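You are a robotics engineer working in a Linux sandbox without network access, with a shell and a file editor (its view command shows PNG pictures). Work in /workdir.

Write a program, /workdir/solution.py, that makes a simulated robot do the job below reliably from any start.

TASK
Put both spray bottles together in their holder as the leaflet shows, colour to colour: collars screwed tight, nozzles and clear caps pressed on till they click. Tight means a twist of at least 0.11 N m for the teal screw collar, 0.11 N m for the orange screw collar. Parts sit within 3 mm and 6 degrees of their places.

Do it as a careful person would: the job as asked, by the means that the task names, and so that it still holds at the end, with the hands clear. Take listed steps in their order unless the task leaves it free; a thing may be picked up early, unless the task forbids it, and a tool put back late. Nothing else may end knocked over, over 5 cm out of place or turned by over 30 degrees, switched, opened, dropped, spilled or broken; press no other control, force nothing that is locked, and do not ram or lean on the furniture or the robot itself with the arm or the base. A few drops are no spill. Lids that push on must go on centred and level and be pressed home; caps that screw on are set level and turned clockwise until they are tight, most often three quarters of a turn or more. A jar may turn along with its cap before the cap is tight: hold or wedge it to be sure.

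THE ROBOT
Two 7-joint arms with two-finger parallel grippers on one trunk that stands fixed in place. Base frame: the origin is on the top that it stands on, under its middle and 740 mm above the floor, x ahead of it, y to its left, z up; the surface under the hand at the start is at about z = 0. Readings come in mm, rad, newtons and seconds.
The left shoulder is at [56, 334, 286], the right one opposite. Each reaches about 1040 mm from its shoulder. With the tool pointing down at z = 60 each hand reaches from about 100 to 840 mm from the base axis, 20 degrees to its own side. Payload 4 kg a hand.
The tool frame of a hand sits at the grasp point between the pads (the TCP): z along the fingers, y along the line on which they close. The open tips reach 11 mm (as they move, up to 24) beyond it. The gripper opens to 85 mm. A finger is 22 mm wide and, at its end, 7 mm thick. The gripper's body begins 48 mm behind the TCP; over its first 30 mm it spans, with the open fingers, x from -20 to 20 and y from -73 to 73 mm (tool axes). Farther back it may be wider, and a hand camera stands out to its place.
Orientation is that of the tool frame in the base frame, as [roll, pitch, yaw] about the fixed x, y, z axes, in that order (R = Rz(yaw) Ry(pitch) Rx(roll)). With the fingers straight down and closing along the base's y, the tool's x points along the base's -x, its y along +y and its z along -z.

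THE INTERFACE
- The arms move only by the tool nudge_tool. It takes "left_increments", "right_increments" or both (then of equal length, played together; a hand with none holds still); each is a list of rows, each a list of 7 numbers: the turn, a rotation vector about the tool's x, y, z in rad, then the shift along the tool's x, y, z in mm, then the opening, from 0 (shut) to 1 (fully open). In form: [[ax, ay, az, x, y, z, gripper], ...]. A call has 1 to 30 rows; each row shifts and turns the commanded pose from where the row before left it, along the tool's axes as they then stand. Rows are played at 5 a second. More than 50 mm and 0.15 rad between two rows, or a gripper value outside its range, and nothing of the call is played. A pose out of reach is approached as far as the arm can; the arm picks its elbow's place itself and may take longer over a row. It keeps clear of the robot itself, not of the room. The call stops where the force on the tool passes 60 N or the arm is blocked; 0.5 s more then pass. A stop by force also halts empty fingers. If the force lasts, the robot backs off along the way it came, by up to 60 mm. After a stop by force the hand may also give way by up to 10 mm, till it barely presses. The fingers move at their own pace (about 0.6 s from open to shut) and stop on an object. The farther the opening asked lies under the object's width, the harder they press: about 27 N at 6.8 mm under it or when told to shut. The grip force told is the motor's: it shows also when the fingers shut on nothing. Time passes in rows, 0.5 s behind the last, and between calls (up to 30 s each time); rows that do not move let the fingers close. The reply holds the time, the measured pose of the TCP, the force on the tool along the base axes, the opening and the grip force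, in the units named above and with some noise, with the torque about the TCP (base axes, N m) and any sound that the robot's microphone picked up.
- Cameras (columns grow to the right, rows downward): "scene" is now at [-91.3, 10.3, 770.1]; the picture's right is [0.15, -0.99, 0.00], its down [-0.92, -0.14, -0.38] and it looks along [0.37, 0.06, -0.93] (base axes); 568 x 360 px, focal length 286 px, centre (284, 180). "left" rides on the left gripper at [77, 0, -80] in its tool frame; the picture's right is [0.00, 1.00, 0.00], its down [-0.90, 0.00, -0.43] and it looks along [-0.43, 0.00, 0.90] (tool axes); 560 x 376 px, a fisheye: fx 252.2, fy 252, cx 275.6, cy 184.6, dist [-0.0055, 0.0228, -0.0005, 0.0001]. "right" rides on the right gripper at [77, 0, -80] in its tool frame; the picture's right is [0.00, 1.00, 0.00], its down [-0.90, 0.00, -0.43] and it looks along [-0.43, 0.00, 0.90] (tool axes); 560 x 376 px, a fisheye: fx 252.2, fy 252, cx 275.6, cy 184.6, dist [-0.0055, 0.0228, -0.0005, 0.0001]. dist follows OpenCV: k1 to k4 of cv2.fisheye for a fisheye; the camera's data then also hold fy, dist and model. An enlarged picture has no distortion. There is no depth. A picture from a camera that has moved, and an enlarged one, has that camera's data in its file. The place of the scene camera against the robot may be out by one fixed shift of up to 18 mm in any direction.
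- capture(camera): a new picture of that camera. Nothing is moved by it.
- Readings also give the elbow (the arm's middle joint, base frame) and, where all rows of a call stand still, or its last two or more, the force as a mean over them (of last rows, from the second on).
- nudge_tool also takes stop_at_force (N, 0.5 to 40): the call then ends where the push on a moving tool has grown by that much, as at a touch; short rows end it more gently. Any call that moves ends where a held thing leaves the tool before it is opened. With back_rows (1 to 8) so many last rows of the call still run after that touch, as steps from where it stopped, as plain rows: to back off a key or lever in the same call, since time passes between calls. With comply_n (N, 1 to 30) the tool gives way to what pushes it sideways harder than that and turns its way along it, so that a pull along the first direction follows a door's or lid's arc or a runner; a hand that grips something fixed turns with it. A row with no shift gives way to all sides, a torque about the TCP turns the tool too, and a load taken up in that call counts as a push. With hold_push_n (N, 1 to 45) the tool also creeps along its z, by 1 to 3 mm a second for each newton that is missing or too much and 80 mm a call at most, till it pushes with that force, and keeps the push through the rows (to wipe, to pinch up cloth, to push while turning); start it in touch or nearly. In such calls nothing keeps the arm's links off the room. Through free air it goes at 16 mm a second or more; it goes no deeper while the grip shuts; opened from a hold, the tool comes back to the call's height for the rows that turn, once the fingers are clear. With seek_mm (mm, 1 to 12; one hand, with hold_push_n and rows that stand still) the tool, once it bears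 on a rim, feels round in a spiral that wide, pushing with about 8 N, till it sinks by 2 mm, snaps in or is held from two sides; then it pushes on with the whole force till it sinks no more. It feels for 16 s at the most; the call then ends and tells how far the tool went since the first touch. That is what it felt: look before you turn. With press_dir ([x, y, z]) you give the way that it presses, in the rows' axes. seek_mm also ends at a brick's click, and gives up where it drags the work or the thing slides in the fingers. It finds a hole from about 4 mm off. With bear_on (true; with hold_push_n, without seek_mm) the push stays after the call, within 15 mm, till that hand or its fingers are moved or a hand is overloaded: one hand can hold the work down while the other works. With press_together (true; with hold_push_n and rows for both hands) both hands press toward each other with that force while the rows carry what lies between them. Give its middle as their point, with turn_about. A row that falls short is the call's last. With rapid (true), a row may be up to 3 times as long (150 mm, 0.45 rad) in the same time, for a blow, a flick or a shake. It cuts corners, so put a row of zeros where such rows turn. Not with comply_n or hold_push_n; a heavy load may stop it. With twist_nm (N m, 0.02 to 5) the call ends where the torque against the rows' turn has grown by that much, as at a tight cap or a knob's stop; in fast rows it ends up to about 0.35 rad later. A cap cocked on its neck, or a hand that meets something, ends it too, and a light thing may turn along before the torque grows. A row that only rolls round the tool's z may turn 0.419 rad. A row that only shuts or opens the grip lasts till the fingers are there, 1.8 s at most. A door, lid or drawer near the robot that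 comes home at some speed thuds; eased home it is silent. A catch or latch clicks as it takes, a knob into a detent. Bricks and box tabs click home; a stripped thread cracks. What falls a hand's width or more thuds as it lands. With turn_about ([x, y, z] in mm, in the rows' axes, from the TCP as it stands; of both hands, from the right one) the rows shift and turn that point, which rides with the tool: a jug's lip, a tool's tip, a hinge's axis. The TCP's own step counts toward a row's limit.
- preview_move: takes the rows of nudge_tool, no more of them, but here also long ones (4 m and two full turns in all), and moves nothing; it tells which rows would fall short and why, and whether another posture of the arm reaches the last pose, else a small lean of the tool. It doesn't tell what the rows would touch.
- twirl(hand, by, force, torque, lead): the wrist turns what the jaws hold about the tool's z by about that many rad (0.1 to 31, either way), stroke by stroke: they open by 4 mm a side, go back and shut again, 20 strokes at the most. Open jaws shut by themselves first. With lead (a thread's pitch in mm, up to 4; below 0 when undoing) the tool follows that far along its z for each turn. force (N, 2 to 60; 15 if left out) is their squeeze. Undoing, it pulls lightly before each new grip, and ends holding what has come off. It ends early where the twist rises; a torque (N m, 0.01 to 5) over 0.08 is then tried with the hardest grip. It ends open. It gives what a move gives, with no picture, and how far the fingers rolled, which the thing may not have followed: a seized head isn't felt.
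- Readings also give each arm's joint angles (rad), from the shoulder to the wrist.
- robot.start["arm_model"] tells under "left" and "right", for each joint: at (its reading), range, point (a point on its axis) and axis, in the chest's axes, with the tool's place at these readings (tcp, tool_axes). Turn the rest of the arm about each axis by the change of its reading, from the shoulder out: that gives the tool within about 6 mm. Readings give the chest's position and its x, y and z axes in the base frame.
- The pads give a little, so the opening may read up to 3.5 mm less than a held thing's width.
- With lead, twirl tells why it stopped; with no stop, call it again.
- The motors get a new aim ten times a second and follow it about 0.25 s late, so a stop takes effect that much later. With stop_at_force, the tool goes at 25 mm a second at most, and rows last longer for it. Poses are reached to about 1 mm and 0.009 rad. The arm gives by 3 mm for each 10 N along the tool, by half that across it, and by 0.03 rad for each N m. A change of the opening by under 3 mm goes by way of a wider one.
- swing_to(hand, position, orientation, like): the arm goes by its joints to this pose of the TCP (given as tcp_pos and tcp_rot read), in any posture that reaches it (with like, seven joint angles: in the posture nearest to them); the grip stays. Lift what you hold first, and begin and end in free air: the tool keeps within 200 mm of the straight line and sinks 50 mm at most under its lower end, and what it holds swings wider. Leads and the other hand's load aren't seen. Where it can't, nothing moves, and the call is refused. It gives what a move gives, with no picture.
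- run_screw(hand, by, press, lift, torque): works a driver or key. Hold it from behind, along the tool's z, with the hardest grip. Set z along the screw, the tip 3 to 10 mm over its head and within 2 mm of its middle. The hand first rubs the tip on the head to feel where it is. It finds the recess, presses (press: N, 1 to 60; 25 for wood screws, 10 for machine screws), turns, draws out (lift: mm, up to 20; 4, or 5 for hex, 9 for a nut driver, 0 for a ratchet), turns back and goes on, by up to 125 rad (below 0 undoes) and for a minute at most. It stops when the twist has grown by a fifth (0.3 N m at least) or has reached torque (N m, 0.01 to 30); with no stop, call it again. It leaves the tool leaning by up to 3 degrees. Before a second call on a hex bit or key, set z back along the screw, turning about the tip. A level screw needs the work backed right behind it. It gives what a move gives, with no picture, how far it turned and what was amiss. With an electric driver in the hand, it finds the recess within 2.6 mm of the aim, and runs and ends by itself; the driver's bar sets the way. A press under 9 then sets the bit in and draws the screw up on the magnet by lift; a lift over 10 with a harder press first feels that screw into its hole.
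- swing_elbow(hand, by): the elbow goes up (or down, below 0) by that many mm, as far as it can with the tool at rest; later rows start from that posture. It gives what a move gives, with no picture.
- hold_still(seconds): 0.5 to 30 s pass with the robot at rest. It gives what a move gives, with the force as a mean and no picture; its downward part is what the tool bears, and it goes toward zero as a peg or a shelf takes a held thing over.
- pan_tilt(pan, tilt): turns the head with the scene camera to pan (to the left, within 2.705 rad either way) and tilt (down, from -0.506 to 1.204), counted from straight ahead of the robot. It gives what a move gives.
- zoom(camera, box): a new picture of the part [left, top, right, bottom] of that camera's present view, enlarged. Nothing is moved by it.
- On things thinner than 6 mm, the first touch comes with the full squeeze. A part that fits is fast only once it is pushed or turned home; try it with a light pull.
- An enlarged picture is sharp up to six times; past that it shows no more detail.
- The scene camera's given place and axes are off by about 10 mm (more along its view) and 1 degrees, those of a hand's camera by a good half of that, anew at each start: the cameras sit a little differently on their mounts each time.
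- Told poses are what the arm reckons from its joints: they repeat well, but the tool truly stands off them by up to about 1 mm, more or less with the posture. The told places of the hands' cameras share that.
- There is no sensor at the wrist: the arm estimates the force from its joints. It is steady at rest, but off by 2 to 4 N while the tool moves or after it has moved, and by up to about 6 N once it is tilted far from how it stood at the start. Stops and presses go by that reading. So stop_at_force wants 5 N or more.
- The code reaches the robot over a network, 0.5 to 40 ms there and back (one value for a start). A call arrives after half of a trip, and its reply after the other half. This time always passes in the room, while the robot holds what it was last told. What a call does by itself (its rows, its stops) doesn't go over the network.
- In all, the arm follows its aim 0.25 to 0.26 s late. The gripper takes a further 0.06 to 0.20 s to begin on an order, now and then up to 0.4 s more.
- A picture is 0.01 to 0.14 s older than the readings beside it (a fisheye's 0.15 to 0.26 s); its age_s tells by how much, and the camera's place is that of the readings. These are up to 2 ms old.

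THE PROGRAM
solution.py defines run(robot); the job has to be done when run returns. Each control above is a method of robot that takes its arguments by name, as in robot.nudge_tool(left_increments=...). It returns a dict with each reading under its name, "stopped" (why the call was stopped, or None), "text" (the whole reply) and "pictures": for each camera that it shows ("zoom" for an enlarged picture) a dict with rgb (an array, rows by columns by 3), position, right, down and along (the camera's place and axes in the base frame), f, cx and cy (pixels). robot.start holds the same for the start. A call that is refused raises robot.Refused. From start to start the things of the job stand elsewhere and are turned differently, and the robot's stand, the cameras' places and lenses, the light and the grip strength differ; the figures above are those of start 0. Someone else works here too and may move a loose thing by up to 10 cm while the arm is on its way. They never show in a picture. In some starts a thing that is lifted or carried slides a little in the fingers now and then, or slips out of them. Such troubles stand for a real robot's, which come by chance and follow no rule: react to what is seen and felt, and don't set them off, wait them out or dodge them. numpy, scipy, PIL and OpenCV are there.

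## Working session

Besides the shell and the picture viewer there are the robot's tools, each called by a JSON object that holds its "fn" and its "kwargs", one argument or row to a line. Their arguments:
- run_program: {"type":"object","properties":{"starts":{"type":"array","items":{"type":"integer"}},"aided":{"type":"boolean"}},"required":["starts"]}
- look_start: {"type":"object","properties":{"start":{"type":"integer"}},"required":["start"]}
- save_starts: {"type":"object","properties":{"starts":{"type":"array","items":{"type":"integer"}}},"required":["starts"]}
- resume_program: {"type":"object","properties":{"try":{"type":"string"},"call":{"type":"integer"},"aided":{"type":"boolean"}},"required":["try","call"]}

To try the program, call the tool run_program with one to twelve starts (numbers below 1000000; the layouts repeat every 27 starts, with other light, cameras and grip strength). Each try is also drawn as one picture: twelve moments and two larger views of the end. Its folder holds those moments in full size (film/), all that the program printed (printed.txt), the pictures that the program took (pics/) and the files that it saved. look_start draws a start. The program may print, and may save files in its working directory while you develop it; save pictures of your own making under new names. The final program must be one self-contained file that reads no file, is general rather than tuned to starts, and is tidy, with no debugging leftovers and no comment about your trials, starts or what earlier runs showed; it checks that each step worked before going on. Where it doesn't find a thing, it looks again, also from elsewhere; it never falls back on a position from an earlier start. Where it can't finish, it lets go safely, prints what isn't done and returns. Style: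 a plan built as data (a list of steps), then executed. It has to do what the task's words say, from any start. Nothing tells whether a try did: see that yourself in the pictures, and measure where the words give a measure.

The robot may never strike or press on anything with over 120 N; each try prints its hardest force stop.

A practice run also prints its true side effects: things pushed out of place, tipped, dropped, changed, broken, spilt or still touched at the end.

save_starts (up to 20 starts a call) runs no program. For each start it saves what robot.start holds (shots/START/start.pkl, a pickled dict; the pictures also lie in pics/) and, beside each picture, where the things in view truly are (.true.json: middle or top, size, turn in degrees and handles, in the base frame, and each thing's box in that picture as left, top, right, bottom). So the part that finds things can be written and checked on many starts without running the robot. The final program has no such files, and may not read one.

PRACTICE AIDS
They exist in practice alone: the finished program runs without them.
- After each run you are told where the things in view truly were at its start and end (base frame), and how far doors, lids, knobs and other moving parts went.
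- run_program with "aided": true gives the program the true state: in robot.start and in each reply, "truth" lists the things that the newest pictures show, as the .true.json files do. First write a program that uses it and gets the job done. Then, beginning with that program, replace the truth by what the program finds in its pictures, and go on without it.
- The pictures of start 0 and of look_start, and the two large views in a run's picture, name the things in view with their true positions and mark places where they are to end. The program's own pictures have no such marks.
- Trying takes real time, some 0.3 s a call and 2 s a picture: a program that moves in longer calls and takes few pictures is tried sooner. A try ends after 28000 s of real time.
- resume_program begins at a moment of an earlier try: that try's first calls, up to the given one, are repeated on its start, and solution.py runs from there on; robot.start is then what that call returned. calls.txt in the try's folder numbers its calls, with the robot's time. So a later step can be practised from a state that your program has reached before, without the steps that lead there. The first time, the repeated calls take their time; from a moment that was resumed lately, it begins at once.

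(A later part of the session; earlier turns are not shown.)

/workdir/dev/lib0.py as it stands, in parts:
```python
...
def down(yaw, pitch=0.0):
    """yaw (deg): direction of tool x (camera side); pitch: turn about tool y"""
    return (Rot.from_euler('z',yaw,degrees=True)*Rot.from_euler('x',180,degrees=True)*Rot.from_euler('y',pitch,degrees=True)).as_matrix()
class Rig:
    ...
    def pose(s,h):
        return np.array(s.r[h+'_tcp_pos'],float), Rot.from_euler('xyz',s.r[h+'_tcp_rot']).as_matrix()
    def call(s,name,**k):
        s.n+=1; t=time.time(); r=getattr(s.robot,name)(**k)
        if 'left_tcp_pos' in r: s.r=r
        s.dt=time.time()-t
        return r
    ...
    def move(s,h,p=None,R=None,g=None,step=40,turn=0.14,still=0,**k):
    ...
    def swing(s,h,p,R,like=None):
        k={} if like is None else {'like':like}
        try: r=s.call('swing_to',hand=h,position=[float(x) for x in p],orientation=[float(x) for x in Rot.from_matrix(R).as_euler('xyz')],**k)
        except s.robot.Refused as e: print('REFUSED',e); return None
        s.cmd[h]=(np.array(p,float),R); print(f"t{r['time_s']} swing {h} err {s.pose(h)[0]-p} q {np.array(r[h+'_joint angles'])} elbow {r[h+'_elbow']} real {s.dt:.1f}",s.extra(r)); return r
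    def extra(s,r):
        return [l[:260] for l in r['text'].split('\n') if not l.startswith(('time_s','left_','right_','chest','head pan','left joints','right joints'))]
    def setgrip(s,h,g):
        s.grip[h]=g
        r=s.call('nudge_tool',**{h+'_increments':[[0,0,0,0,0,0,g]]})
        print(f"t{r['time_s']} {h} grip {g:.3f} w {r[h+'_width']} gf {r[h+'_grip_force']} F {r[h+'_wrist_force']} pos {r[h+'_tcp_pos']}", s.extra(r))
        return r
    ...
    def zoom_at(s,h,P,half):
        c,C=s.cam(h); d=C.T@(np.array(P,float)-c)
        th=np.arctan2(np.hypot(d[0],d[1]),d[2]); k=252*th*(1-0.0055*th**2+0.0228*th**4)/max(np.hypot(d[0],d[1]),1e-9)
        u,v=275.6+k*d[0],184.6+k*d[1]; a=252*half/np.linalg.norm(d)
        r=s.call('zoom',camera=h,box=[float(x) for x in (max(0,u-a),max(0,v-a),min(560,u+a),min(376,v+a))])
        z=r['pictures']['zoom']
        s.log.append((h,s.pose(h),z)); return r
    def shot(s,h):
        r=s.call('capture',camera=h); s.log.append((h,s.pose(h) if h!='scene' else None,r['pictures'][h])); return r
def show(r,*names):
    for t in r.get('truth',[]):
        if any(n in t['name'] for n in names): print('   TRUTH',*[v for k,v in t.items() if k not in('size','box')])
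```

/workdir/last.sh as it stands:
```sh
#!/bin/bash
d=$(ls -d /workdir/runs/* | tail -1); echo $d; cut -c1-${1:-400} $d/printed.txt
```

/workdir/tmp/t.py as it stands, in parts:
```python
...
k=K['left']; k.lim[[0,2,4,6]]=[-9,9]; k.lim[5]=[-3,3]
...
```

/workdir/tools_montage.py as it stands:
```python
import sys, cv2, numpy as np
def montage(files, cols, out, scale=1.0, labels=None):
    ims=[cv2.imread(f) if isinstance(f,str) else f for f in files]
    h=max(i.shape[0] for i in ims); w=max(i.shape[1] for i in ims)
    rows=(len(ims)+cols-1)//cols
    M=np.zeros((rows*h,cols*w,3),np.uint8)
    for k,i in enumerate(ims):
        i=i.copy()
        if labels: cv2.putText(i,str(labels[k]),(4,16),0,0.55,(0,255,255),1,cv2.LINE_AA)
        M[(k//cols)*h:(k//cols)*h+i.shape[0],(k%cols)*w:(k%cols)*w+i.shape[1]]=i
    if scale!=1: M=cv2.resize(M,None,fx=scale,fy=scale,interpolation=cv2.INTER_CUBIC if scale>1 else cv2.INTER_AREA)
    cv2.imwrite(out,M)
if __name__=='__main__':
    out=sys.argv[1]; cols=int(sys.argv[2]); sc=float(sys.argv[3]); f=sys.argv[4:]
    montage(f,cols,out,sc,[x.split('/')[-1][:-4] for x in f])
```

```bash
cd /workdir; ./last.sh 200 | head -22
```

```text
/workdir/runs/010_start1
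t118.8 right grip 0.430 w 36.3 gf 0.1 F [-0.6, -1.0, 1.0] pos [290.3, -98.8, 125.7] []
#2 t121.5 right at [ 289.5 -101.5  124.6] err [-0.5 -1.5 -3.4] F [-0.6, -0.9, 0.3] Tz 0.07 w 36.3 []
#3 t122.6 right at [ 289.7 -101.2  127.4] err [-0.3 -1.2 -2.6] F [0.2, -0.8, 0.0] Tz -0.17 w 36.3 []
t123.6 right grip 0.220 w 27.3 gf 24.6 F [0.5, -1.0, 0.5] pos [289.7, -101.7, 127.3] []
#5 t124.9 left at [296.6 -92.4  71.2] err [-0.75  0.25 -0.8 ] F [1.1, 2.2, -0.5] Tz 0.2 w 55.4 []
t126.9 left grip 0.300 w 32.8 gf 30.1 F [3.0, 0.2, 1.0] pos [296.8, -92.7, 71.3] []
8 127.9 127.3 2.765 T -0.16 [-0.14, 0.2, 0.37] F 0.6 [2.3, 0.6, 0.0] [115.0, 60.0, -37.0, 'rel', 97.0] [] 3.4
9 128.8 127.2 2.56 T -0.11 [-0.11, 0.16, 0.27] F 2.3 [2.4, 0.7, 0.0] [115.0, 60.0, -49.0, 'rel', 109.0] [] 4.0
10 129.8 127.1 2.365 T -0.17 [-0.1, 0.07, 0.21] F -0.7 [2.5, 0.7, 0.3] [115.0, 60.0, -60.0, 'rel', 120.0] [] 4.5
11 130.8 127.0 2.163 T -0.06 [-0.1, 0.03, 0.33] F 0.5 [1.9, 0.8, 0.4] [115.0, 60.0, -72.0, 'rel', 132.0] [] 4.1
12 131.7 126.9 1.963 T -0.07 [-0.03, 0.05, 0.29] F 0.0 [1.9, -0.2, 0.2] [115.0, 60.0, -83.0, 'rel', 143.0] [] 4.6
13 132.6 126.9 1.764 T -0.12 [-0.13, 0.06, 0.34] F -0.2 [1.5, -0.7, -0.7] [115.0, 60.0, -95.0, 'rel', 155.0] [] 4.3
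14 133.6 126.9 1.567 T 0.0 [-0.14, 0.11, 0.3] F -0.6 [1.4, -1.0, -0.3] [114.0, 60.0, -106.0, 'rel', 166.0] [] 4.3
15 135.0 126.8 1.369 T -0.15 [-0.05, -0.14, 0.3] F 0.5 [0.7, 0.4, 1.1] [114.0, 60.0, -117.0, 'rel', 177.0] [] 7.7
16 136.0 127.0 1.166 T -0.15 [-0.02, -0.14, 0.23] F -0.4 [1.3, -1.4, 2.3] [115.0, 60.0, -129.0, 'rel', 189.0] [] 7.9
17 137.0 126.6 0.963 T -0.05 [0.03, -0.11, 0.14] F 1.0 [1.2, -1.9, 0.5] [114.0, 60.0, -141.0, 'rel', 201.0] [] 5.1
18 137.9 126.9 0.766 T -0.13 [-0.03, -0.22, 0.18] F -0.5 [1.6, -1.1, 2.6] [114.0, 60.0, -152.0, 'rel', 212.0] [] 4.8
19 138.8 126.6 0.562 T -0.1 [-0.11, -0.3, 0.18] F -0.5 [1.3, -0.6, 1.7] [114.0, 60.0, -164.0, 'rel', 224.0] [] 4.6
20 139.8 126.9 0.365 T -0.05 [-0.06, -0.31, 0.12] F 1.5 [1.5, -0.9, 2.8] [114.0, 60.0, -175.0, 'rel', 235.0] [] 3.9
21 141.5 127.0 0.166 T -0.19 [-0.09, -0.26, 0.33] F 0.8 [0.3, -0.6, 3.8] [114.0, 60.0, 174.0, 'rel', 246.0] [] 5.8
22 142.4 127.1 -0.033 T -0.11 [-0.14, -0.05, 0.09] F 0.6 [1.2, -0.2, 4.3] [115.0, 60.0, 162.0, 'rel', 258.0] [] 3.5
```

```bash
cd /workdir; cat > dev/e4.py <<'E'
def run(robot):
    g=Rig(robot); h='right'; g.grip[h]=0.22
    H=np.array([290,-100.])
    def tr(r):
        t=[t for t in r['truth'] if 'orange s' in t['name'] and 'sock' not in t['name']]
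        return [t[0]['centre'][2],t[1]['centre'][2],t[0]['yaw'],t[1]['yaw'],'rel',(t[0]['yaw']-t[1]['yaw'])%360] if len(t)==2 else t
    def turn(a,n,**k):
        r=g.call('nudge_tool',right_increments=[[0,0,a,0,0,a*0.4,0.22]]*n+[[0,0,0,0,0,0,0.22]]*k.pop('still',0),**k)
        print(g.n,r['time_s'],r['right_tcp_pos'][2],r['right_tcp_rot'][2],'T',r['right_wrist_torque'][2],r['left_wrist_torque'][2],'F',r['right_wrist_force'][2],tr(r),g.extra(r),round(g.dt,1))
        p,R=g.cmd[h]; g.cmd[h]=(p-[0,0,a*0.4*n],R@Rot.from_rotvec([0,0,a*n]).as_matrix())
        return r
    R=down(45,-60); P=np.r_[H,66]-R[:,2]*12
    g.setgrip(h,0.43); g.cmd[h]=(g.pose(h)[0]-[0,0,2.7],g.pose(h)[1]); g.move(h,[*H,129],down(170),turn=0.4); g.setgrip(h,0.22)
    g.move('left',P,R,g=0.65); g.setgrip('left',0.3); g.call('capture',camera='scene')
    turn(0.4,11)
    g.setgrip(h,0.43)
    for y in (20,120): g.move(h,None,down(y),turn=0.41)
    g.setgrip(h,0.22)
    for i in range(20):
        r=turn(0.1,2)
        if 'crack' in r['text']: print(r['text']); turn(0.1,2); break
E
cat dev/lib0.py dev/e4.py > solution.py
```

```text
(no output)
```

{"fn": "resume_program", "kwargs": {
  "try": "009_start1",
  "call": 62,
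  "aided": true
}}

```text
start 1: the program ran to its end; ended at 154 s after 31 calls; force stops 0; side effects: ms bottle orange is still touched; ms collar orange is still touched; picture: runs/011_start1/film.png
truly, at the start (base frame, mm): teal spray bottle middle [449.0, -336.0, 58.0], turned -27.0 degrees; pump with dip tube middle [365.0, -305.0, 68.0], turned -90.0 degrees; orange spray bottle middle [335.0, -184.0, 58.0], turned 92.0 degrees; pump with dip tube middle [365.0, 195.0, 68.0], turned -90.0 degrees; teal screw collar middle [403.0, 4.0, 20.0], turned 177.0 degrees; black spray nozzle middle [301.0, -227.0, 16.0], turned 59.0 degrees; clear dust cap middle [227.0, -56.0, 24.0], turned -25.0 degrees; orange screw collar middle [397.0, -80.0, 20.0], turned -46.0 degrees; black spray nozzle middle [226.0, 253.0, 16.0], turned 50.0 degrees; clear dust cap middle [380.0, 291.0, 24.0], turned -134.0 degrees; spray bottle leaflet middle [656.0, 5.0, 133.0], turned -85.0 degrees; spray project board middle [365.0, -55.0, 51.0], turned -90.0 degrees; bottle holder middle [290.0, -55.0, 23.0], turned -90.0 degrees; orange sock middle [579.0, 412.0, 4.0], its own corners (two of the hem, then the upper outer ends) [[438.0, 449.0, 5.0], [571.0, 347.0, 5.0], [731.0, 419.0, 6.0], [704.0, 470.0, 7.0]], the middle of its top edge [550.0, 417.0, 1.0], 100% lying open
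truly, at the end (base frame, mm): teal spray bottle middle [449.0, -336.0, 58.0], turned -27.0 degrees; pump with dip tube middle [289.0, -100.0, 80.0], turned 147.0 degrees; orange spray bottle middle [290.0, -100.0, 65.0], turned 60.0 degrees; pump with dip tube middle [365.0, 195.0, 68.0], turned -90.0 degrees; teal screw collar middle [403.0, 4.0, 20.0], turned 177.0 degrees; black spray nozzle middle [301.0, -227.0, 16.0], turned 59.0 degrees; clear dust cap middle [227.0, -56.0, 24.0], turned -25.0 degrees; orange screw collar middle [290.0, -100.0, 113.0], turned 52.0 degrees; clear dust cap middle [380.0, 291.0, 24.0], turned -134.0 degrees; bottle holder middle [290.0, -55.0, 23.0], turned -90.0 degrees; spray project board middle [365.0, -55.0, 51.0], turned -90.0 degrees; spray bottle leaflet middle [656.0, 5.0, 133.0], turned -85.0 degrees
t118.8 right grip 0.430 w 36.3 gf 0.1 F [-0.6, -1.0, 1.0] pos [290.3, -98.8, 125.7] []
t122.8 right grip 0.220 w 27.3 gf 24.7 F [-0.3, -0.3, 1.3] pos [289.6, -101.3, 129.2] []
t126.1 left grip 0.300 w 32.8 gf 30.0 F [2.2, -0.2, 0.8] pos [297.2, -93.1, 72.1] []
7 129.7 127.2 -1.433 T -0.28 0.22 F -0.7 [64.0, 113.0, 60.0, 82.0, 'rel', 338.0] [] 18.3
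t130.8 right grip 0.430 w 36.3 gf 0.2 F [-1.8, -0.3, -0.5] pos [289.9, -100.9, 126.9] []
t135.5 right grip 0.220 w 27.7 gf 26.2 F [0.0, -1.4, 1.3] pos [289.8, -101.0, 127.0] []
12 136.4 126.9 1.895 T -0.07 0.14 F 1.7 [64.0, 113.0, 60.0, 71.0, 'rel', 349.0] [] 3.0
13 137.3 126.9 1.696 T -0.12 0.0 F 0.2 [64.0, 113.0, 60.0, 59.0, 'rel', 1.0] [] 3.3
14 138.3 126.7 1.503 T 0.24 -0.08 F -0.4 [64.0, 113.0, 60.0, 52.0, 'rel', 8.0] [] 3.0
15 139.2 126.5 1.3 T -0.15 -0.01 F 1.2 [64.0, 113.0, 60.0, 53.0, 'rel', 7.0] [] 3.0
16 140.1 126.7 1.106 T 0.28 -0.19 F 0.2 [64.0, 113.0, 60.0, 52.0, 'rel', 8.0] [] 3.3
17 141.1 126.6 0.9 T 0.07 0.03 F 1.7 [64.0, 113.0, 60.0, 52.0, 'rel', 8.0] [] 4.6
18 142.0 126.5 0.697 T -0.02 0.14 F -0.1 [64.0, 113.0, 60.0, 53.0, 'rel', 7.0] [] 3.1
19 142.9 126.5 0.506 T 0.09 -0.25 F 0.8 [64.0, 113.0, 60.0, 52.0, 'rel', 8.0] [] 3.6
20 143.9 126.5 0.302 T 0.13 -0.18 F 0.1 [64.0, 113.0, 60.0, 52.0, 'rel', 8.0] [] 3.8
21 144.8 126.4 0.108 T 0.32 -0.29 F 1.6 [64.0, 113.0, 60.0, 52.0, 'rel', 8.0] [] 3.6
22 145.7 126.2 -0.098 T 0.14 -0.14 F -0.2 [64.0, 113.0, 59.0, 52.0, 'rel', 7.0] [] 4.4
23 146.7 126.3 -0.305 T -0.03 -0.05 F -0.1 [64.0, 113.0, 60.0, 52.0, 'rel', 8.0] [] 2.8
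24 147.6 126.3 -0.494 T 0.09 -0.09 F 0.0 [64.0, 113.0, 59.0, 52.0, 'rel', 7.0] [] 4.5
25 148.5 126.3 -0.705 T 0.05 0.03 F 1.8 [64.0, 113.0, 59.0, 52.0, 'rel', 7.0] [] 4.3
26 149.6 126.3 -0.904 T 0.07 0.17 F -0.9 [64.0, 113.0, 59.0, 52.0, 'rel', 7.0] [] 3.8
27 150.5 126.5 -1.098 T 0.22 -0.02 F 0.9 [64.0, 113.0, 59.0, 52.0, 'rel', 7.0] [] 5.9
28 151.4 126.8 -1.306 T 0.05 0.05 F -1.3 [65.0, 113.0, 60.0, 52.0, 'rel', 8.0] [] 2.7
29 152.4 126.3 -1.494 T 0.3 -0.09 F 0.2 [64.0, 113.0, 59.0, 52.0, 'rel', 7.0] [] 2.8
30 153.3 126.5 -1.7 T 0.17 -0.04 F 1.0 [64.0, 113.0, 59.0, 52.0, 'rel', 7.0] [] 3.5
31 154.2 126.6 -1.902 T -0.09 0.05 F 0.8 [65.0, 113.0, 60.0, 52.0, 'rel', 8.0] [] 2.4
```

```bash
cd /workdir; ./last.sh 200 | head -22
```

```text
/workdir/runs/011_start1
t118.8 right grip 0.430 w 36.3 gf 0.1 F [-0.6, -1.0, 1.0] pos [290.3, -98.8, 125.7] []
t122.8 right grip 0.220 w 27.3 gf 24.7 F [-0.3, -0.3, 1.3] pos [289.6, -101.3, 129.2] []
t126.1 left grip 0.300 w 32.8 gf 30.0 F [2.2, -0.2, 0.8] pos [297.2, -93.1, 72.1] []
7 129.7 127.2 -1.433 T -0.28 0.22 F -0.7 [64.0, 113.0, 60.0, 82.0, 'rel', 338.0] [] 18.3
t130.8 right grip 0.430 w 36.3 gf 0.2 F [-1.8, -0.3, -0.5] pos [289.9, -100.9, 126.9] []
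t135.5 right grip 0.220 w 27.7 gf 26.2 F [0.0, -1.4, 1.3] pos [289.8, -101.0, 127.0] []
12 136.4 126.9 1.895 T -0.07 0.14 F 1.7 [64.0, 113.0, 60.0, 71.0, 'rel', 349.0] [] 3.0
13 137.3 126.9 1.696 T -0.12 0.0 F 0.2 [64.0, 113.0, 60.0, 59.0, 'rel', 1.0] [] 3.3
14 138.3 126.7 1.503 T 0.24 -0.08 F -0.4 [64.0, 113.0, 60.0, 52.0, 'rel', 8.0] [] 3.0
15 139.2 126.5 1.3 T -0.15 -0.01 F 1.2 [64.0, 113.0, 60.0, 53.0, 'rel', 7.0] [] 3.0
16 140.1 126.7 1.106 T 0.28 -0.19 F 0.2 [64.0, 113.0, 60.0, 52.0, 'rel', 8.0] [] 3.3
17 141.1 126.6 0.9 T 0.07 0.03 F 1.7 [64.0, 113.0, 60.0, 52.0, 'rel', 8.0] [] 4.6
18 142.0 126.5 0.697 T -0.02 0.14 F -0.1 [64.0, 113.0, 60.0, 53.0, 'rel', 7.0] [] 3.1
19 142.9 126.5 0.506 T 0.09 -0.25 F 0.8 [64.0, 113.0, 60.0, 52.0, 'rel', 8.0] [] 3.6
20 143.9 126.5 0.302 T 0.13 -0.18 F 0.1 [64.0, 113.0, 60.0, 52.0, 'rel', 8.0] [] 3.8
21 144.8 126.4 0.108 T 0.32 -0.29 F 1.6 [64.0, 113.0, 60.0, 52.0, 'rel', 8.0] [] 3.6
22 145.7 126.2 -0.098 T 0.14 -0.14 F -0.2 [64.0, 113.0, 59.0, 52.0, 'rel', 7.0] [] 4.4
23 146.7 126.3 -0.305 T -0.03 -0.05 F -0.1 [64.0, 113.0, 60.0, 52.0, 'rel', 8.0] [] 2.8
24 147.6 126.3 -0.494 T 0.09 -0.09 F 0.0 [64.0, 113.0, 59.0, 52.0, 'rel', 7.0] [] 4.5
25 148.5 126.3 -0.705 T 0.05 0.03 F 1.8 [64.0, 113.0, 59.0, 52.0, 'rel', 7.0] [] 4.3
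26 149.6 126.3 -0.904 T 0.07 0.17 F -0.9 [64.0, 113.0, 59.0, 52.0, 'rel', 7.0] [] 3.8
```

{"fn": "resume_program", "kwargs": {
  "try": "011_start1",
  "call": 79,
  "aided": true
}}

```text
start 1: the program ran to its end; ended at 170 s after 32 calls; force stops 0; side effects: none; picture: runs/012_start1/film.png
truly, at the start (base frame, mm): teal spray bottle middle [449.0, -336.0, 58.0], turned -27.0 degrees; pump with dip tube middle [365.0, -305.0, 68.0], turned -90.0 degrees; orange spray bottle middle [335.0, -184.0, 58.0], turned 92.0 degrees; pump with dip tube middle [365.0, 195.0, 68.0], turned -90.0 degrees; teal screw collar middle [403.0, 4.0, 20.0], turned 177.0 degrees; black spray nozzle middle [301.0, -227.0, 16.0], turned 59.0 degrees; clear dust cap middle [227.0, -56.0, 24.0], turned -25.0 degrees; orange screw collar middle [397.0, -80.0, 20.0], turned -46.0 degrees; black spray nozzle middle [226.0, 253.0, 16.0], turned 50.0 degrees; clear dust cap middle [380.0, 291.0, 24.0], turned -134.0 degrees; spray bottle leaflet middle [656.0, 5.0, 133.0], turned -85.0 degrees; spray project board middle [365.0, -55.0, 51.0], turned -90.0 degrees; bottle holder middle [290.0, -55.0, 23.0], turned -90.0 degrees; orange sock middle [579.0, 412.0, 4.0], its own corners (two of the hem, then the upper outer ends) [[438.0, 449.0, 5.0], [571.0, 347.0, 5.0], [731.0, 419.0, 6.0], [704.0, 470.0, 7.0]], the middle of its top edge [550.0, 417.0, 1.0], 100% lying open
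truly, at the end (base frame, mm): teal spray bottle middle [449.0, -336.0, 58.0], turned -27.0 degrees; pump with dip tube middle [291.0, -99.0, 80.0], turned 149.0 degrees; orange spray bottle middle [291.0, -99.0, 64.0], turned 60.0 degrees; pump with dip tube middle [365.0, 195.0, 68.0], turned -90.0 degrees; teal screw collar middle [403.0, 4.0, 20.0], turned 177.0 degrees; black spray nozzle middle [290.0, -99.0, 135.0], turned -76.0 degrees; clear dust cap middle [227.0, -56.0, 24.0], turned -25.0 degrees; orange screw collar middle [291.0, -99.0, 112.0], turned 53.0 degrees; black spray nozzle middle [226.0, 253.0, 16.0], turned 50.0 degrees; clear dust cap middle [380.0, 291.0, 24.0], turned -134.0 degrees; spray project board middle [365.0, -55.0, 51.0], turned -90.0 degrees; bottle holder middle [290.0, -55.0, 23.0], turned -90.0 degrees; spray bottle leaflet middle [656.0, 5.0, 133.0], turned -85.0 degrees
3, 0.3, 2.1] Tz -0.06 w 14.8 []
   TRUTH black spray nozzle [291.0, -101.0, 141.0] -76.0 1 [134.0, 148.0]
#17 t159.0 right at [ 290.2 -100.   160.2] err [0.2 0.  1.2] F [-0.5, 0.2, 2.7] Tz -0.11 w 14.8 []
   TRUTH black spray nozzle [291.0, -100.0, 141.0] -76.0 1 [134.0, 147.0]
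#18 t159.8 right at [290.4 -99.7 159.8] err [0.4 0.3 1.8] F [-0.8, 0.0, 4.8] Tz -0.12 w 14.8 []
   TRUTH black spray nozzle [291.0, -100.0, 140.0] -76.0 1 [134.0, 147.0]
#19 t160.5 right at [290.7 -99.7 158.6] err [0.7 0.3 1.6] F [-1.3, -0.2, 6.4] Tz -0.03 w 14.8 []
   TRUTH black spray nozzle [291.0, -100.0, 139.0] -76.0 1 [132.0, 146.0]
#20 t161.2 right at [290.6 -99.8 158.6] err [0.6 0.2 2.6] F [-1.4, -0.3, 6.7] Tz -0.03 w 14.8 []
   TRUTH black spray nozzle [291.0, -100.0, 139.0] -76.0 1 [132.0, 146.0]
#21 t162.0 right at [290.9 -99.2 157.8] err [0.9 0.8 2.8] F [-1.4, 0.2, 7.8] Tz -0.09 w 14.8 []
   TRUTH black spray nozzle [291.0, -100.0, 138.0] -76.0 1 [132.0, 145.0]
#22 t162.7 right at [290.2 -99.  156.9] err [0.2 1.  2.9] F [-1.0, -0.8, 7.2] Tz -0.14 w 14.8 []
   TRUTH black spray nozzle [291.0, -100.0, 137.0] -76.0 1 [131.0, 144.0]
#23 t163.4 right at [290.4 -99.2 155.8] err [0.4 0.8 2.8] F [-1.1, -0.9, 6.9] Tz -0.06 w 14.8 ['heard: snap']
   TRUTH black spray nozzle [291.0, -100.0, 136.0] -76.0 1 [129.0, 143.0]
#24 t164.2 right at [290.7 -99.5 154.5] err [0.7 0.5 2.5] F [-1.0, -0.3, 8.0] Tz -0.02 w 14.8 []
   TRUTH black spray nozzle [291.0, -100.0, 135.0] -76.0 1 [128.0, 141.0]
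#25 t164.9 right at [290.7 -99.5 154.5] err [0.7 0.5 3.5] F [-1.3, -0.3, 7.9] Tz 0.0 w 14.8 []
   TRUTH black spray nozzle [291.0, -100.0, 135.0] -76.0 1 [128.0, 141.0]
#26 t165.6 right at [290.9 -99.1 154.1] err [0.9 0.9 4.1] F [-1.8, -0.7, 10.7] Tz 0.16 w 14.8 []
   TRUTH black spray nozzle [291.0, -99.0, 134.0] -76.0 1 [128.0, 141.0]
#27 t166.4 right at [290.7 -98.8 153.9] err [0.7 1.2 4.9] F [-1.6, -0.7, 12.8] Tz 0.15 w 14.8 []
   TRUTH black spray nozzle [291.0, -99.0, 134.0] -76.0 1 [128.0, 141.0]
#28 t167.1 right at [290.8 -99.  153.8] err [0.8 1.  5.8] F [-1.5, -0.6, 14.8] Tz -0.02 w 14.8 []
   TRUTH black spray nozzle [291.0, -99.0, 134.0] -76.0 1 [127.0, 141.0]
   TRUTH black spray nozzle [291.0, -99.0, 134.0] -76.0 1 [127.0, 141.0]
t169.1 right grip 0.300 w 25.7 gf 0.2 F [-1.1, -0.4, 0.2] pos [290.7, -98.9, 154.4] []
#31 t170.2 right at [289.6 -99.8 199.5] err [-0.4  0.2 -0.5] F [-1.6, -1.1, 0.7] Tz -0.19 w 25.7 []
   TRUTH black spray nozzle [290.0, -99.0, 135.0] -76.0 1 [128.0, 141.0]
```

```bash
cd /workdir; tail -1 tmp/ps.txt; ./last.sh 200 | grep -v "\[226\|\[225" | head -30;  d=$(ls -d runs/* | tail -1); python3 tools_montage.py tmp/m.png 5 0.6 $(ls $d/pics/*zoom.png | tail -n 5)
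```

```text
0.04 0.01 0.00 1/127 2324
/workdir/runs/012_start1
t142.0 right grip 0.430 w 37.1 gf 0.0 F [-2.1, -2.5, 1.0] pos [289.7, -101.0, 126.6] []
t143.9 left grip 0.650 w 55.0 gf 0.0 F [0.3, 0.3, 0.7] pos [296.9, -92.7, 72.0] []
   TRUTH pump with dip tube [290.0, -99.0, 80.0] 148.0 0 [25.0, 135.0]
   TRUTH orange spray bottle [290.0, -99.0, 64.0] 60.0 0 [15.0, 113.0]
   TRUTH orange screw collar [290.0, -99.0, 112.0] 53.0 0 [101.0, 123.0]
t150.2 right grip 0.050 w 14.8 gf 28.1 F [1.0, -0.4, -0.6] pos [300.6, -227.2, 36.0] []
   TRUTH black spray nozzle [291.0, -100.0, 155.0] -76.0 1 [148.0, 162.0]
#14 t156.8 right at [ 289.5 -100.   162.7] err [-0.5  0.  -0.3] F [0.0, -0.3, 0.8] Tz -0.17 w 14.8 []
#15 t157.6 right at [ 290.4 -100.3  160.7] err [ 0.4 -0.3 -0.3] F [-0.3, -0.2, 0.1] Tz -0.07 w 14.8 []
   TRUTH black spray nozzle [291.0, -101.0, 141.0] -76.0 1 [135.0, 148.0]
#16 t158.3 right at [ 290.3 -100.2  160.3] err [ 0.3 -0.2  0.3] F [-0.3, 0.3, 2.1] Tz -0.06 w 14.8 []
   TRUTH black spray nozzle [291.0, -101.0, 141.0] -76.0 1 [134.0, 148.0]
#17 t159.0 right at [ 290.2 -100.   160.2] err [0.2 0.  1.2] F [-0.5, 0.2, 2.7] Tz -0.11 w 14.8 []
   TRUTH black spray nozzle [291.0, -100.0, 141.0] -76.0 1 [134.0, 147.0]
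#18 t159.8 right at [290.4 -99.7 159.8] err [0.4 0.3 1.8] F [-0.8, 0.0, 4.8] Tz -0.12 w 14.8 []
   TRUTH black spray nozzle [291.0, -100.0, 140.0] -76.0 1 [134.0, 147.0]
#19 t160.5 right at [290.7 -99.7 158.6] err [0.7 0.3 1.6] F [-1.3, -0.2, 6.4] Tz -0.03 w 14.8 []
   TRUTH black spray nozzle [291.0, -100.0, 139.0] -76.0 1 [132.0, 146.0]
#20 t161.2 right at [290.6 -99.8 158.6] err [0.6 0.2 2.6] F [-1.4, -0.3, 6.7] Tz -0.03 w 14.8 []
   TRUTH black spray nozzle [291.0, -100.0, 139.0] -76.0 1 [132.0, 146.0]
#21 t162.0 right at [290.9 -99.2 157.8] err [0.9 0.8 2.8] F [-1.4, 0.2, 7.8] Tz -0.09 w 14.8 []
   TRUTH black spray nozzle [291.0, -100.0, 138.0] -76.0 1 [132.0, 145.0]
#22 t162.7 right at [290.2 -99.  156.9] err [0.2 1.  2.9] F [-1.0, -0.8, 7.2] Tz -0.14 w 14.8 []
   TRUTH black spray nozzle [291.0, -100.0, 137.0] -76.0 1 [131.0, 144.0]
#23 t163.4 right at [290.4 -99.2 155.8] err [0.4 0.8 2.8] F [-1.1, -0.9, 6.9] Tz -0.06 w 14.8 ['heard: snap']
   TRUTH black spray nozzle [291.0, -100.0, 136.0] -76.0 1 [129.0, 143.0]
#24 t164.2 right at [290.7 -99.5 154.5] err [0.7 0.5 2.5] F [-1.0, -0.3, 8.0] Tz -0.02 w 14.8 []
   TRUTH black spray nozzle [291.0, -100.0, 135.0] -76.0 1 [128.0, 141.0]
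#25 t164.9 right at [290.7 -99.5 154.5] err [0.7 0.5 3.5] F [-1.3, -0.3, 7.9] Tz 0.0 w 14.8 []
```

View /workdir/tmp/m.png

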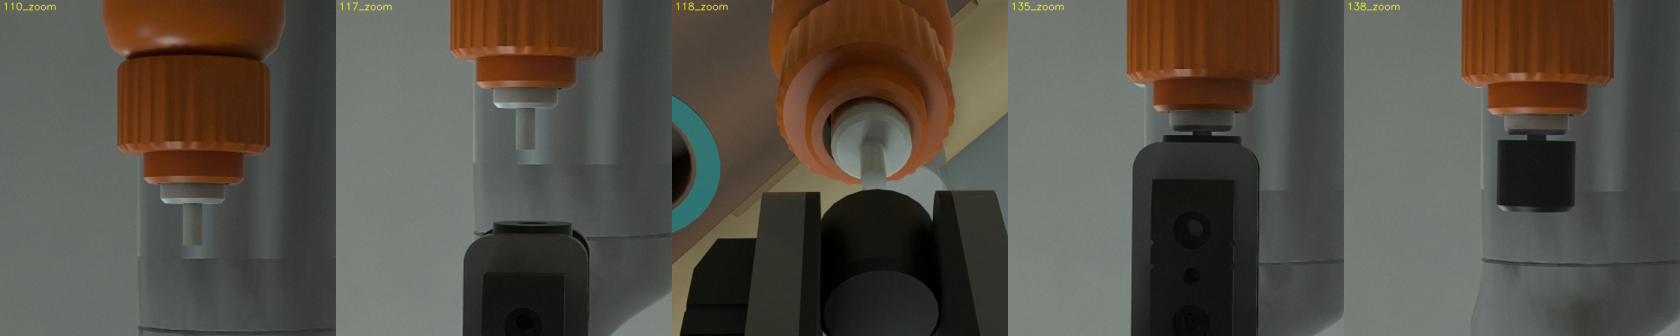

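```bash
cd /workdir; cat > dev/e6.py <<'E'
def run(robot):
    g=Rig(robot); h='right'; g.grip[h]=0.05; g.grip['left']=0.65
    H=np.array([290,-100.]); g.cmd[h]=(np.r_[H,163],down(-45))
    def side(z,half=35,*n): 
        r=g.zoom_at('left',[*H,z],half); show(r,*n)
    g.verbose=True
    ex=down(-45)[:2,0]
    for off in (3,2.2,1.5,1,0):
        g.move(h,[*(H+ex*off),164]); 
        if off==3: side(135,20)
        r=g.move(h,[*(H+ex*off),150.5],step=2.5); show(r,'nozzle','orange spray')
        if 'snap' in r['text']: break
        g.move(h,[*(H+ex*off),165])
    g.setgrip(h,0.3); g.move(h,[*H,200]); 
    g.move(h,[227,-56,200],down(0),g=0.5); g.move(h,[227,-56,45]); g.setgrip(h,0.15)
    g.move(h,[227,-56,190]); g.move(h,[*H,190],down(-45),still=1); side(150,35,'cap'); g.zoom_at(h,[*H,160],35)
    for off in (4,3,2,1,0):
        g.move(h,[*(H+ex*off),165]); 
        r=g.move(h,[*(H+ex*off),148],step=2.5); show(r,'cap','orange spray')
        if 'snap' in r['text']: break
        g.move(h,[*(H+ex*off),165])
    g.setgrip(h,0.45); g.move(h,[*H,200],still=1); side(130,25,'cap'); g.zoom_at(h,[*H,135],25)
    pickle.dump(g.log,open('log.pkl','wb'))
E
cat dev/lib0.py dev/e6.py > solution.py
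```

```text
(no output)
```

{"fn": "resume_program", "kwargs": {
  "try": "012_start1",
  "call": 93,
  "aided": true
}}

```text
start 1: the program ran to its end; ended at 201 s after 44 calls; force stops 0; side effects: none; picture: runs/013_start1/film.png
truly, at the start (base frame, mm): teal spray bottle middle [449.0, -336.0, 58.0], turned -27.0 degrees; pump with dip tube middle [365.0, -305.0, 68.0], turned -90.0 degrees; orange spray bottle middle [335.0, -184.0, 58.0], turned 92.0 degrees; pump with dip tube middle [365.0, 195.0, 68.0], turned -90.0 degrees; teal screw collar middle [403.0, 4.0, 20.0], turned 177.0 degrees; black spray nozzle middle [301.0, -227.0, 16.0], turned 59.0 degrees; clear dust cap middle [227.0, -56.0, 24.0], turned -25.0 degrees; orange screw collar middle [397.0, -80.0, 20.0], turned -46.0 degrees; black spray nozzle middle [226.0, 253.0, 16.0], turned 50.0 degrees; clear dust cap middle [380.0, 291.0, 24.0], turned -134.0 degrees; spray bottle leaflet middle [656.0, 5.0, 133.0], turned -85.0 degrees; spray project board middle [365.0, -55.0, 51.0], turned -90.0 degrees; bottle holder middle [290.0, -55.0, 23.0], turned -90.0 degrees; orange sock middle [579.0, 412.0, 4.0], its own corners (two of the hem, then the upper outer ends) [[438.0, 449.0, 5.0], [571.0, 347.0, 5.0], [731.0, 419.0, 6.0], [704.0, 470.0, 7.0]], the middle of its top edge [550.0, 417.0, 1.0], 100% lying open
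truly, at the end (base frame, mm): teal spray bottle middle [449.0, -336.0, 58.0], turned -27.0 degrees; pump with dip tube middle [291.0, -100.0, 80.0], turned 157.0 degrees; orange spray bottle middle [291.0, -99.0, 64.0], turned 70.0 degrees; pump with dip tube middle [365.0, 195.0, 68.0], turned -90.0 degrees; teal screw collar middle [403.0, 4.0, 20.0], turned 177.0 degrees; black spray nozzle middle [292.0, -100.0, 139.0], turned -58.0 degrees; clear dust cap middle [291.0, -100.0, 134.0], turned -59.0 degrees; orange screw collar middle [291.0, -99.0, 112.0], turned 62.0 degrees; black spray nozzle middle [226.0, 253.0, 16.0], turned 50.0 degrees; clear dust cap middle [380.0, 291.0, 24.0], turned -134.0 degrees; spray project board middle [365.0, -55.0, 51.0], turned -90.0 degrees; bottle holder middle [290.0, -55.0, 23.0], turned -90.0 degrees; spray bottle leaflet middle [656.0, 5.0, 133.0], turned -85.0 degrees

#28 t185.8 right at [ 292.2 -102.8  166.6] err [-0.63  0.03  1.6 ] F [1.0, -0.5, -0.7] Tz -0.12 w 24.6 []
#29 t186.6 right at [ 292.6 -101.8  166.4] err [0.48 0.32 1.4 ] F [0.8, -1.1, -1.3] Tz -0.16 w 24.6 []
#30 t188.5 right at [ 292.6 -101.7  153.9] err [0.48 0.42 5.9 ] F [-1.4, -3.4, 10.0] Tz -0.03 w 24.6 []
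   TRUTH orange spray bottle [290.0, -100.0, 64.0] 69.0 0 [15.0, 113.0]
   TRUTH clear dust cap [291.0, -101.0, 134.0] -63.0 10 [117.0, 152.0]
   TRUTH clear dust cap [380.0, 291.0, 24.0] -134.0 0 [9.0, 39.0]
#31 t189.2 right at [ 292.3 -102.4  166.3] err [ 0.18 -0.28  1.3 ] F [-0.4, -1.2, -1.3] Tz -0.07 w 24.6 []
#32 t189.9 right at [ 291.2 -101.2  166.1] err [-0.21  0.21  1.1 ] F [0.3, -1.0, -0.8] Tz -0.21 w 24.6 []
#33 t191.9 right at [ 293.  -100.3  158.3] err [ 1.59  1.11 10.3 ] F [-1.1, -2.0, 20.0] Tz -0.08 w 24.6 []
   TRUTH orange spray bottle [292.0, -100.0, 64.0] 69.0 1 [14.0, 113.0]
   TRUTH clear dust cap [292.0, -99.0, 139.0] -62.0 6 [122.0, 156.0]
   TRUTH clear dust cap [380.0, 291.0, 24.0] -134.0 0 [9.0, 39.0]
#34 t192.6 right at [ 291.5 -101.7  167.2] err [ 0.09 -0.29  2.2 ] F [-0.2, -0.1, -0.5] Tz -0.23 w 24.6 []
#35 t193.4 right at [ 290.8 -100.8  167.1] err [ 0.09 -0.09  2.1 ] F [0.1, -1.5, -0.5] Tz -0.19 w 24.6 []
#36 t195.3 right at [292.6 -99.2 157.9] err [1.89 1.51 9.9 ] F [0.0, -2.1, 19.7] Tz -0.09 w 24.6 []
   TRUTH orange spray bottle [291.0, -99.0, 64.0] 70.0 1 [14.0, 113.0]
   TRUTH clear dust cap [292.0, -98.0, 139.0] -62.0 4 [123.0, 155.0]
   TRUTH clear dust cap [380.0, 291.0, 24.0] -134.0 0 [9.0, 39.0]
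#37 t196.0 right at [ 291.  -100.5  166.9] err [0.29 0.21 1.9 ] F [-0.1, -1.6, -0.1] Tz -0.14 w 24.6 []
#38 t196.8 right at [ 289.9 -100.7  167. ] err [-0.1 -0.7  2. ] F [0.3, -1.1, 0.7] Tz -0.2 w 24.6 []
#39 t198.7 right at [291.4 -98.7 157.3] err [1.4 1.3 9.3] F [-0.8, -1.3, 18.4] Tz -0.13 w 24.6 []
   TRUTH orange spray bottle [291.0, -99.0, 64.0] 70.0 1 [14.0, 113.0]
   TRUTH clear dust cap [290.0, -98.0, 138.0] -62.0 4 [122.0, 154.0]
   TRUTH clear dust cap [380.0, 291.0, 24.0] -134.0 0 [9.0, 39.0]
#40 t199.4 right at [ 290.  -100.   167.4] err [0.  0.  2.4] F [-1.9, -0.6, 0.3] Tz -0.09 w 24.6 []
t200.4 right grip 0.450 w 38.2 gf 0.1 F [-1.9, -0.3, 0.5] pos [290.0, -100.1, 167.2] []
#42 t201.3 right at [289.7 -99.9 201.5] err [-0.3  0.1  1.5] F [0.5, 0.1, 1.0] Tz -0.11 w 38.2 []
   TRUTH clear dust cap [291.0, -100.0, 134.0] -59.0 0 [119.0, 149.0]
   TRUTH clear dust cap [380.0, 291.0, 24.0] -134.0 0 [9.0, 39.0]
```

```bash
cd /workdir; ./last.sh 200 | grep -v "\[226\|\[380" | head -24;  d=$(ls -d runs/* | tail -1); python3 tools_montage.py tmp/m.png 5 0.6 $(ls $d/pics/*zoom.png | tail -n 5)
```

```text
/workdir/runs/013_start1
#1 t157.6 right at [ 291.7 -102.2  163.7] err [-0.42 -0.08 -0.3 ] F [-0.3, -0.1, -0.2] Tz -0.11 w 14.8 []
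#3 t159.3 right at [ 293.6 -101.8  155.8] err [1.48 0.32 5.3 ] F [0.4, -1.9, 12.7] Tz -0.06 w 14.4 []
   TRUTH orange spray bottle [290.0, -98.0, 64.0] 60.0 1 [15.0, 114.0]
   TRUTH black spray nozzle [294.0, -102.0, 138.0] -69.0 23 [128.0, 148.0]
#4 t160.1 right at [ 292.3 -102.3  165.3] err [ 0.18 -0.18  0.3 ] F [-0.7, -2.2, -0.1] Tz -0.19 w 14.4 []
#5 t160.8 right at [ 291.3 -102.2  164.1] err [-0.26 -0.64  0.1 ] F [-0.6, -1.7, 0.6] Tz -0.14 w 14.4 []
#6 t162.6 right at [ 291.9 -100.7  155.4] err [0.34 0.86 4.9 ] F [-1.1, -0.3, 11.7] Tz -0.13 w 14.4 []
   TRUTH orange spray bottle [291.0, -100.0, 64.0] 60.0 1 [15.0, 113.0]
   TRUTH black spray nozzle [293.0, -101.0, 138.0] -69.0 23 [128.0, 147.0]
#7 t163.3 right at [ 292.  -101.6  165.3] err [ 0.44 -0.04  0.3 ] F [0.7, -1.9, -0.1] Tz -0.13 w 14.4 []
#8 t164.0 right at [ 291.1 -101.4  164.2] err [ 0.04 -0.34  0.2 ] F [0.1, -0.9, 0.1] Tz 0.1 w 14.4 []
#9 t165.8 right at [ 291.6 -100.2  155.5] err [0.54 0.86 5.  ] F [-1.3, -0.8, 9.8] Tz 0.0 w 14.4 []
   TRUTH orange spray bottle [290.0, -99.0, 64.0] 59.0 1 [15.0, 113.0]
   TRUTH black spray nozzle [292.0, -101.0, 138.0] -69.0 23 [128.0, 148.0]
#10 t166.5 right at [ 290.7 -101.3  165.8] err [-0.36 -0.24  0.8 ] F [-0.7, -0.3, 0.3] Tz -0.16 w 14.4 []
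#11 t167.2 right at [ 290.7 -101.4  164.6] err [-0.01 -0.69  0.6 ] F [-0.4, 0.1, -0.2] Tz -0.17 w 14.4 []
#12 t168.9 right at [291.5 -99.8 155.6] err [0.79 0.91 5.1 ] F [-2.8, 0.2, 10.6] Tz -0.02 w 14.4 []
   TRUTH orange spray bottle [290.0, -99.0, 64.0] 59.0 1 [15.0, 113.0]
   TRUTH black spray nozzle [292.0, -100.0, 138.0] -69.0 23 [128.0, 147.0]
#13 t169.7 right at [ 290.2 -100.6  166.3] err [-0.51  0.11  1.3 ] F [-1.0, -0.5, -0.5] Tz -0.32 w 14.4 []
#14 t170.4 right at [ 290.4 -100.8  165. ] err [ 0.4 -0.8  1. ] F [-1.3, -0.4, -0.3] Tz -0.15 w 14.4 []
#15 t172.2 right at [290.4 -99.2 155.7] err [0.4 0.8 5.2] F [0.5, -1.1, 10.4] Tz -0.18 w 14.4 []
   TRUTH orange spray bottle [290.0, -99.0, 64.0] 60.0 0 [15.0, 113.0]
```

View /workdir/tmp/m.png

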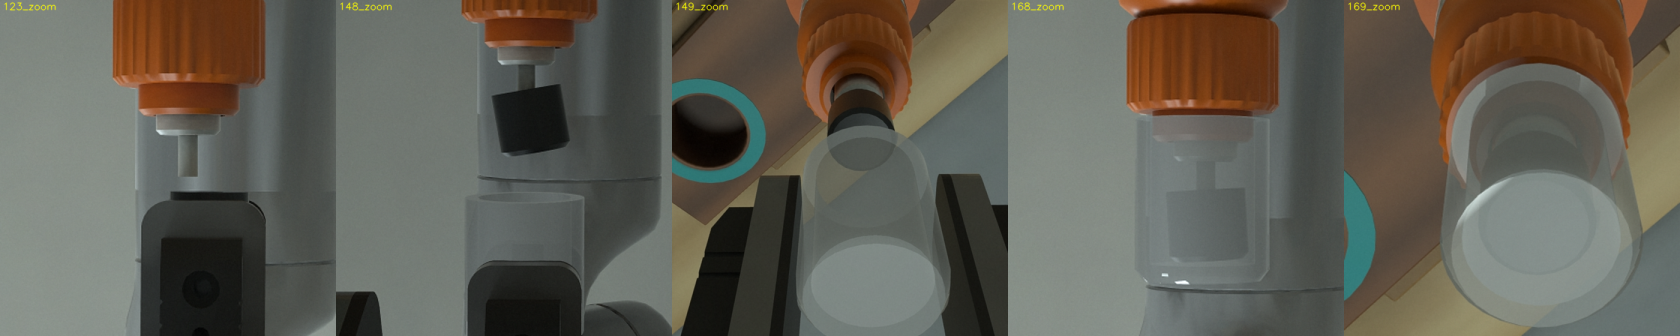

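```bash
cd /workdir; cat > dev/e7.py <<'E'
def run(robot):
    g=Rig(robot); T={}
    def note(r):
        for t in r.get('truth',[]): T[(t['name'],tuple(t['centre']))]=t
    note(robot.start)
    base={'left':np.array([60,330.]),'right':np.array([60,-330.])}
    home={'left':([380,300,320],-10),'right':([380,-300,320],10)}
    for h in base: g.swing(h,home[h][0],down(home[h][1]),[0,0.1,0,1.8,0,1.2,0])
    g.call('pan_tilt',pan=0,tilt=1.13); r=g.shot('scene'); note(r); p=r['pictures']['scene']
    def px(P):
        d=np.array(P)-p['position']; return p['cx']+p['f']*d@p['right']/(d@p['along']), p['cy']+p['f']*d@p['down']/(d@p['along'])
    data={'survey':[],'rings':[],'parts':[],'scene':p}
    for x0,x1 in ((50,310),(290,550)):
        for y0,y1 in ((-560,-150),(-170,240),(220,630)):
            uv=np.array([px([x,y,10]) for x in (x0,x1) for y in (y0,y1)])
            r=g.call('zoom',camera='scene',box=[float(v) for v in (*np.maximum(uv.min(0),0),*np.minimum(uv.max(0),[568,360]))]); note(r); data['survey'].append(r['pictures']['zoom'])
    data['truth0']=list(T.values())
    H=np.array([t for t in T.values() if 'holder' in t['name']][0]['centre'])
    yawnow={h:home[h][1] for h in base}
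    def go(h,P,rel,pitch=0):
        az=np.degrees(np.arctan2(*(np.array(P[:2])-base[h])[::-1])); y=az+rel
        if abs(y-yawnow[h])>150: g.move(h,(g.cmd[h][0]+P)/2,down((y+yawnow[h])/2))
        g.move(h,P,down(y,pitch),still=1,step=48); yawnow[h]=y
    for h in base:
        for rel,z,pitch in ((-110,165,0),(-35,165,0),(35,165,0),(110,165,0),(60,300,0),(-60,300,0),(0,190,20),(0,190,-20)):
            az=np.degrees(np.arctan2(*(H[:2]-base[h])[::-1])); R=down(az+rel,pitch)
            go(h,np.r_[H[:2],37]-R[:,2]*(z-37),rel,pitch); g.zoom_at(h,[*H[:2],37],85); data['rings'].append(g.log[-1])
        g.setgrip(h,0.3); g.move(h,None,None,still=2); g.zoom_at(h,g.pose(h)[0]+g.pose(h)[1][:,2]*12,30); data['rings'].append(g.log[-1]+(g.r[h+'_width'],)); g.grip[h]=1
        for t in sorted(data['truth0'],key=lambda t:t['centre'][1]):
            if not any(k in t['name'] for k in ('spray bottle','collar','nozzle','cap','pump')) or 'leaflet' in t['name']: continue
            c=np.array(t['centre']); own='left' if c[1]>H[1] else 'right'
            if np.linalg.norm(c[:2]-base[own])<260: own='left' if own=='right' else 'right'
            if own!=h: continue
            tall=t['size'][2]>90; top=c+[0,0,35 if tall and not t['tilt'] else 0]
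            go(h,np.r_[c[:2],220],-35); g.zoom_at(h,c,120); a=g.log[-1]; r=g.zoom_at(h,c,65 if tall else 35); b=g.log[-1]
            go(h,np.r_[c[:2],175 if tall else 140],35); r=g.zoom_at(h,top,60 if tall and t['tilt'] else 30)
            data['parts'].append((t,a,b,g.log[-1],r['truth']))
            g.move(h,np.r_[c[:2],200])
        g.move(h,(g.cmd[h][0]+home[h][0])/2+[30,0,0],down((yawnow[h]+home[h][1])/2)); g.move(h,home[h][0],down(home[h][1]))
    pickle.dump(data,open('data.pkl','wb'))
E
cat dev/lib0.py dev/e7.py > solution.py
```

```text
(no output)
```

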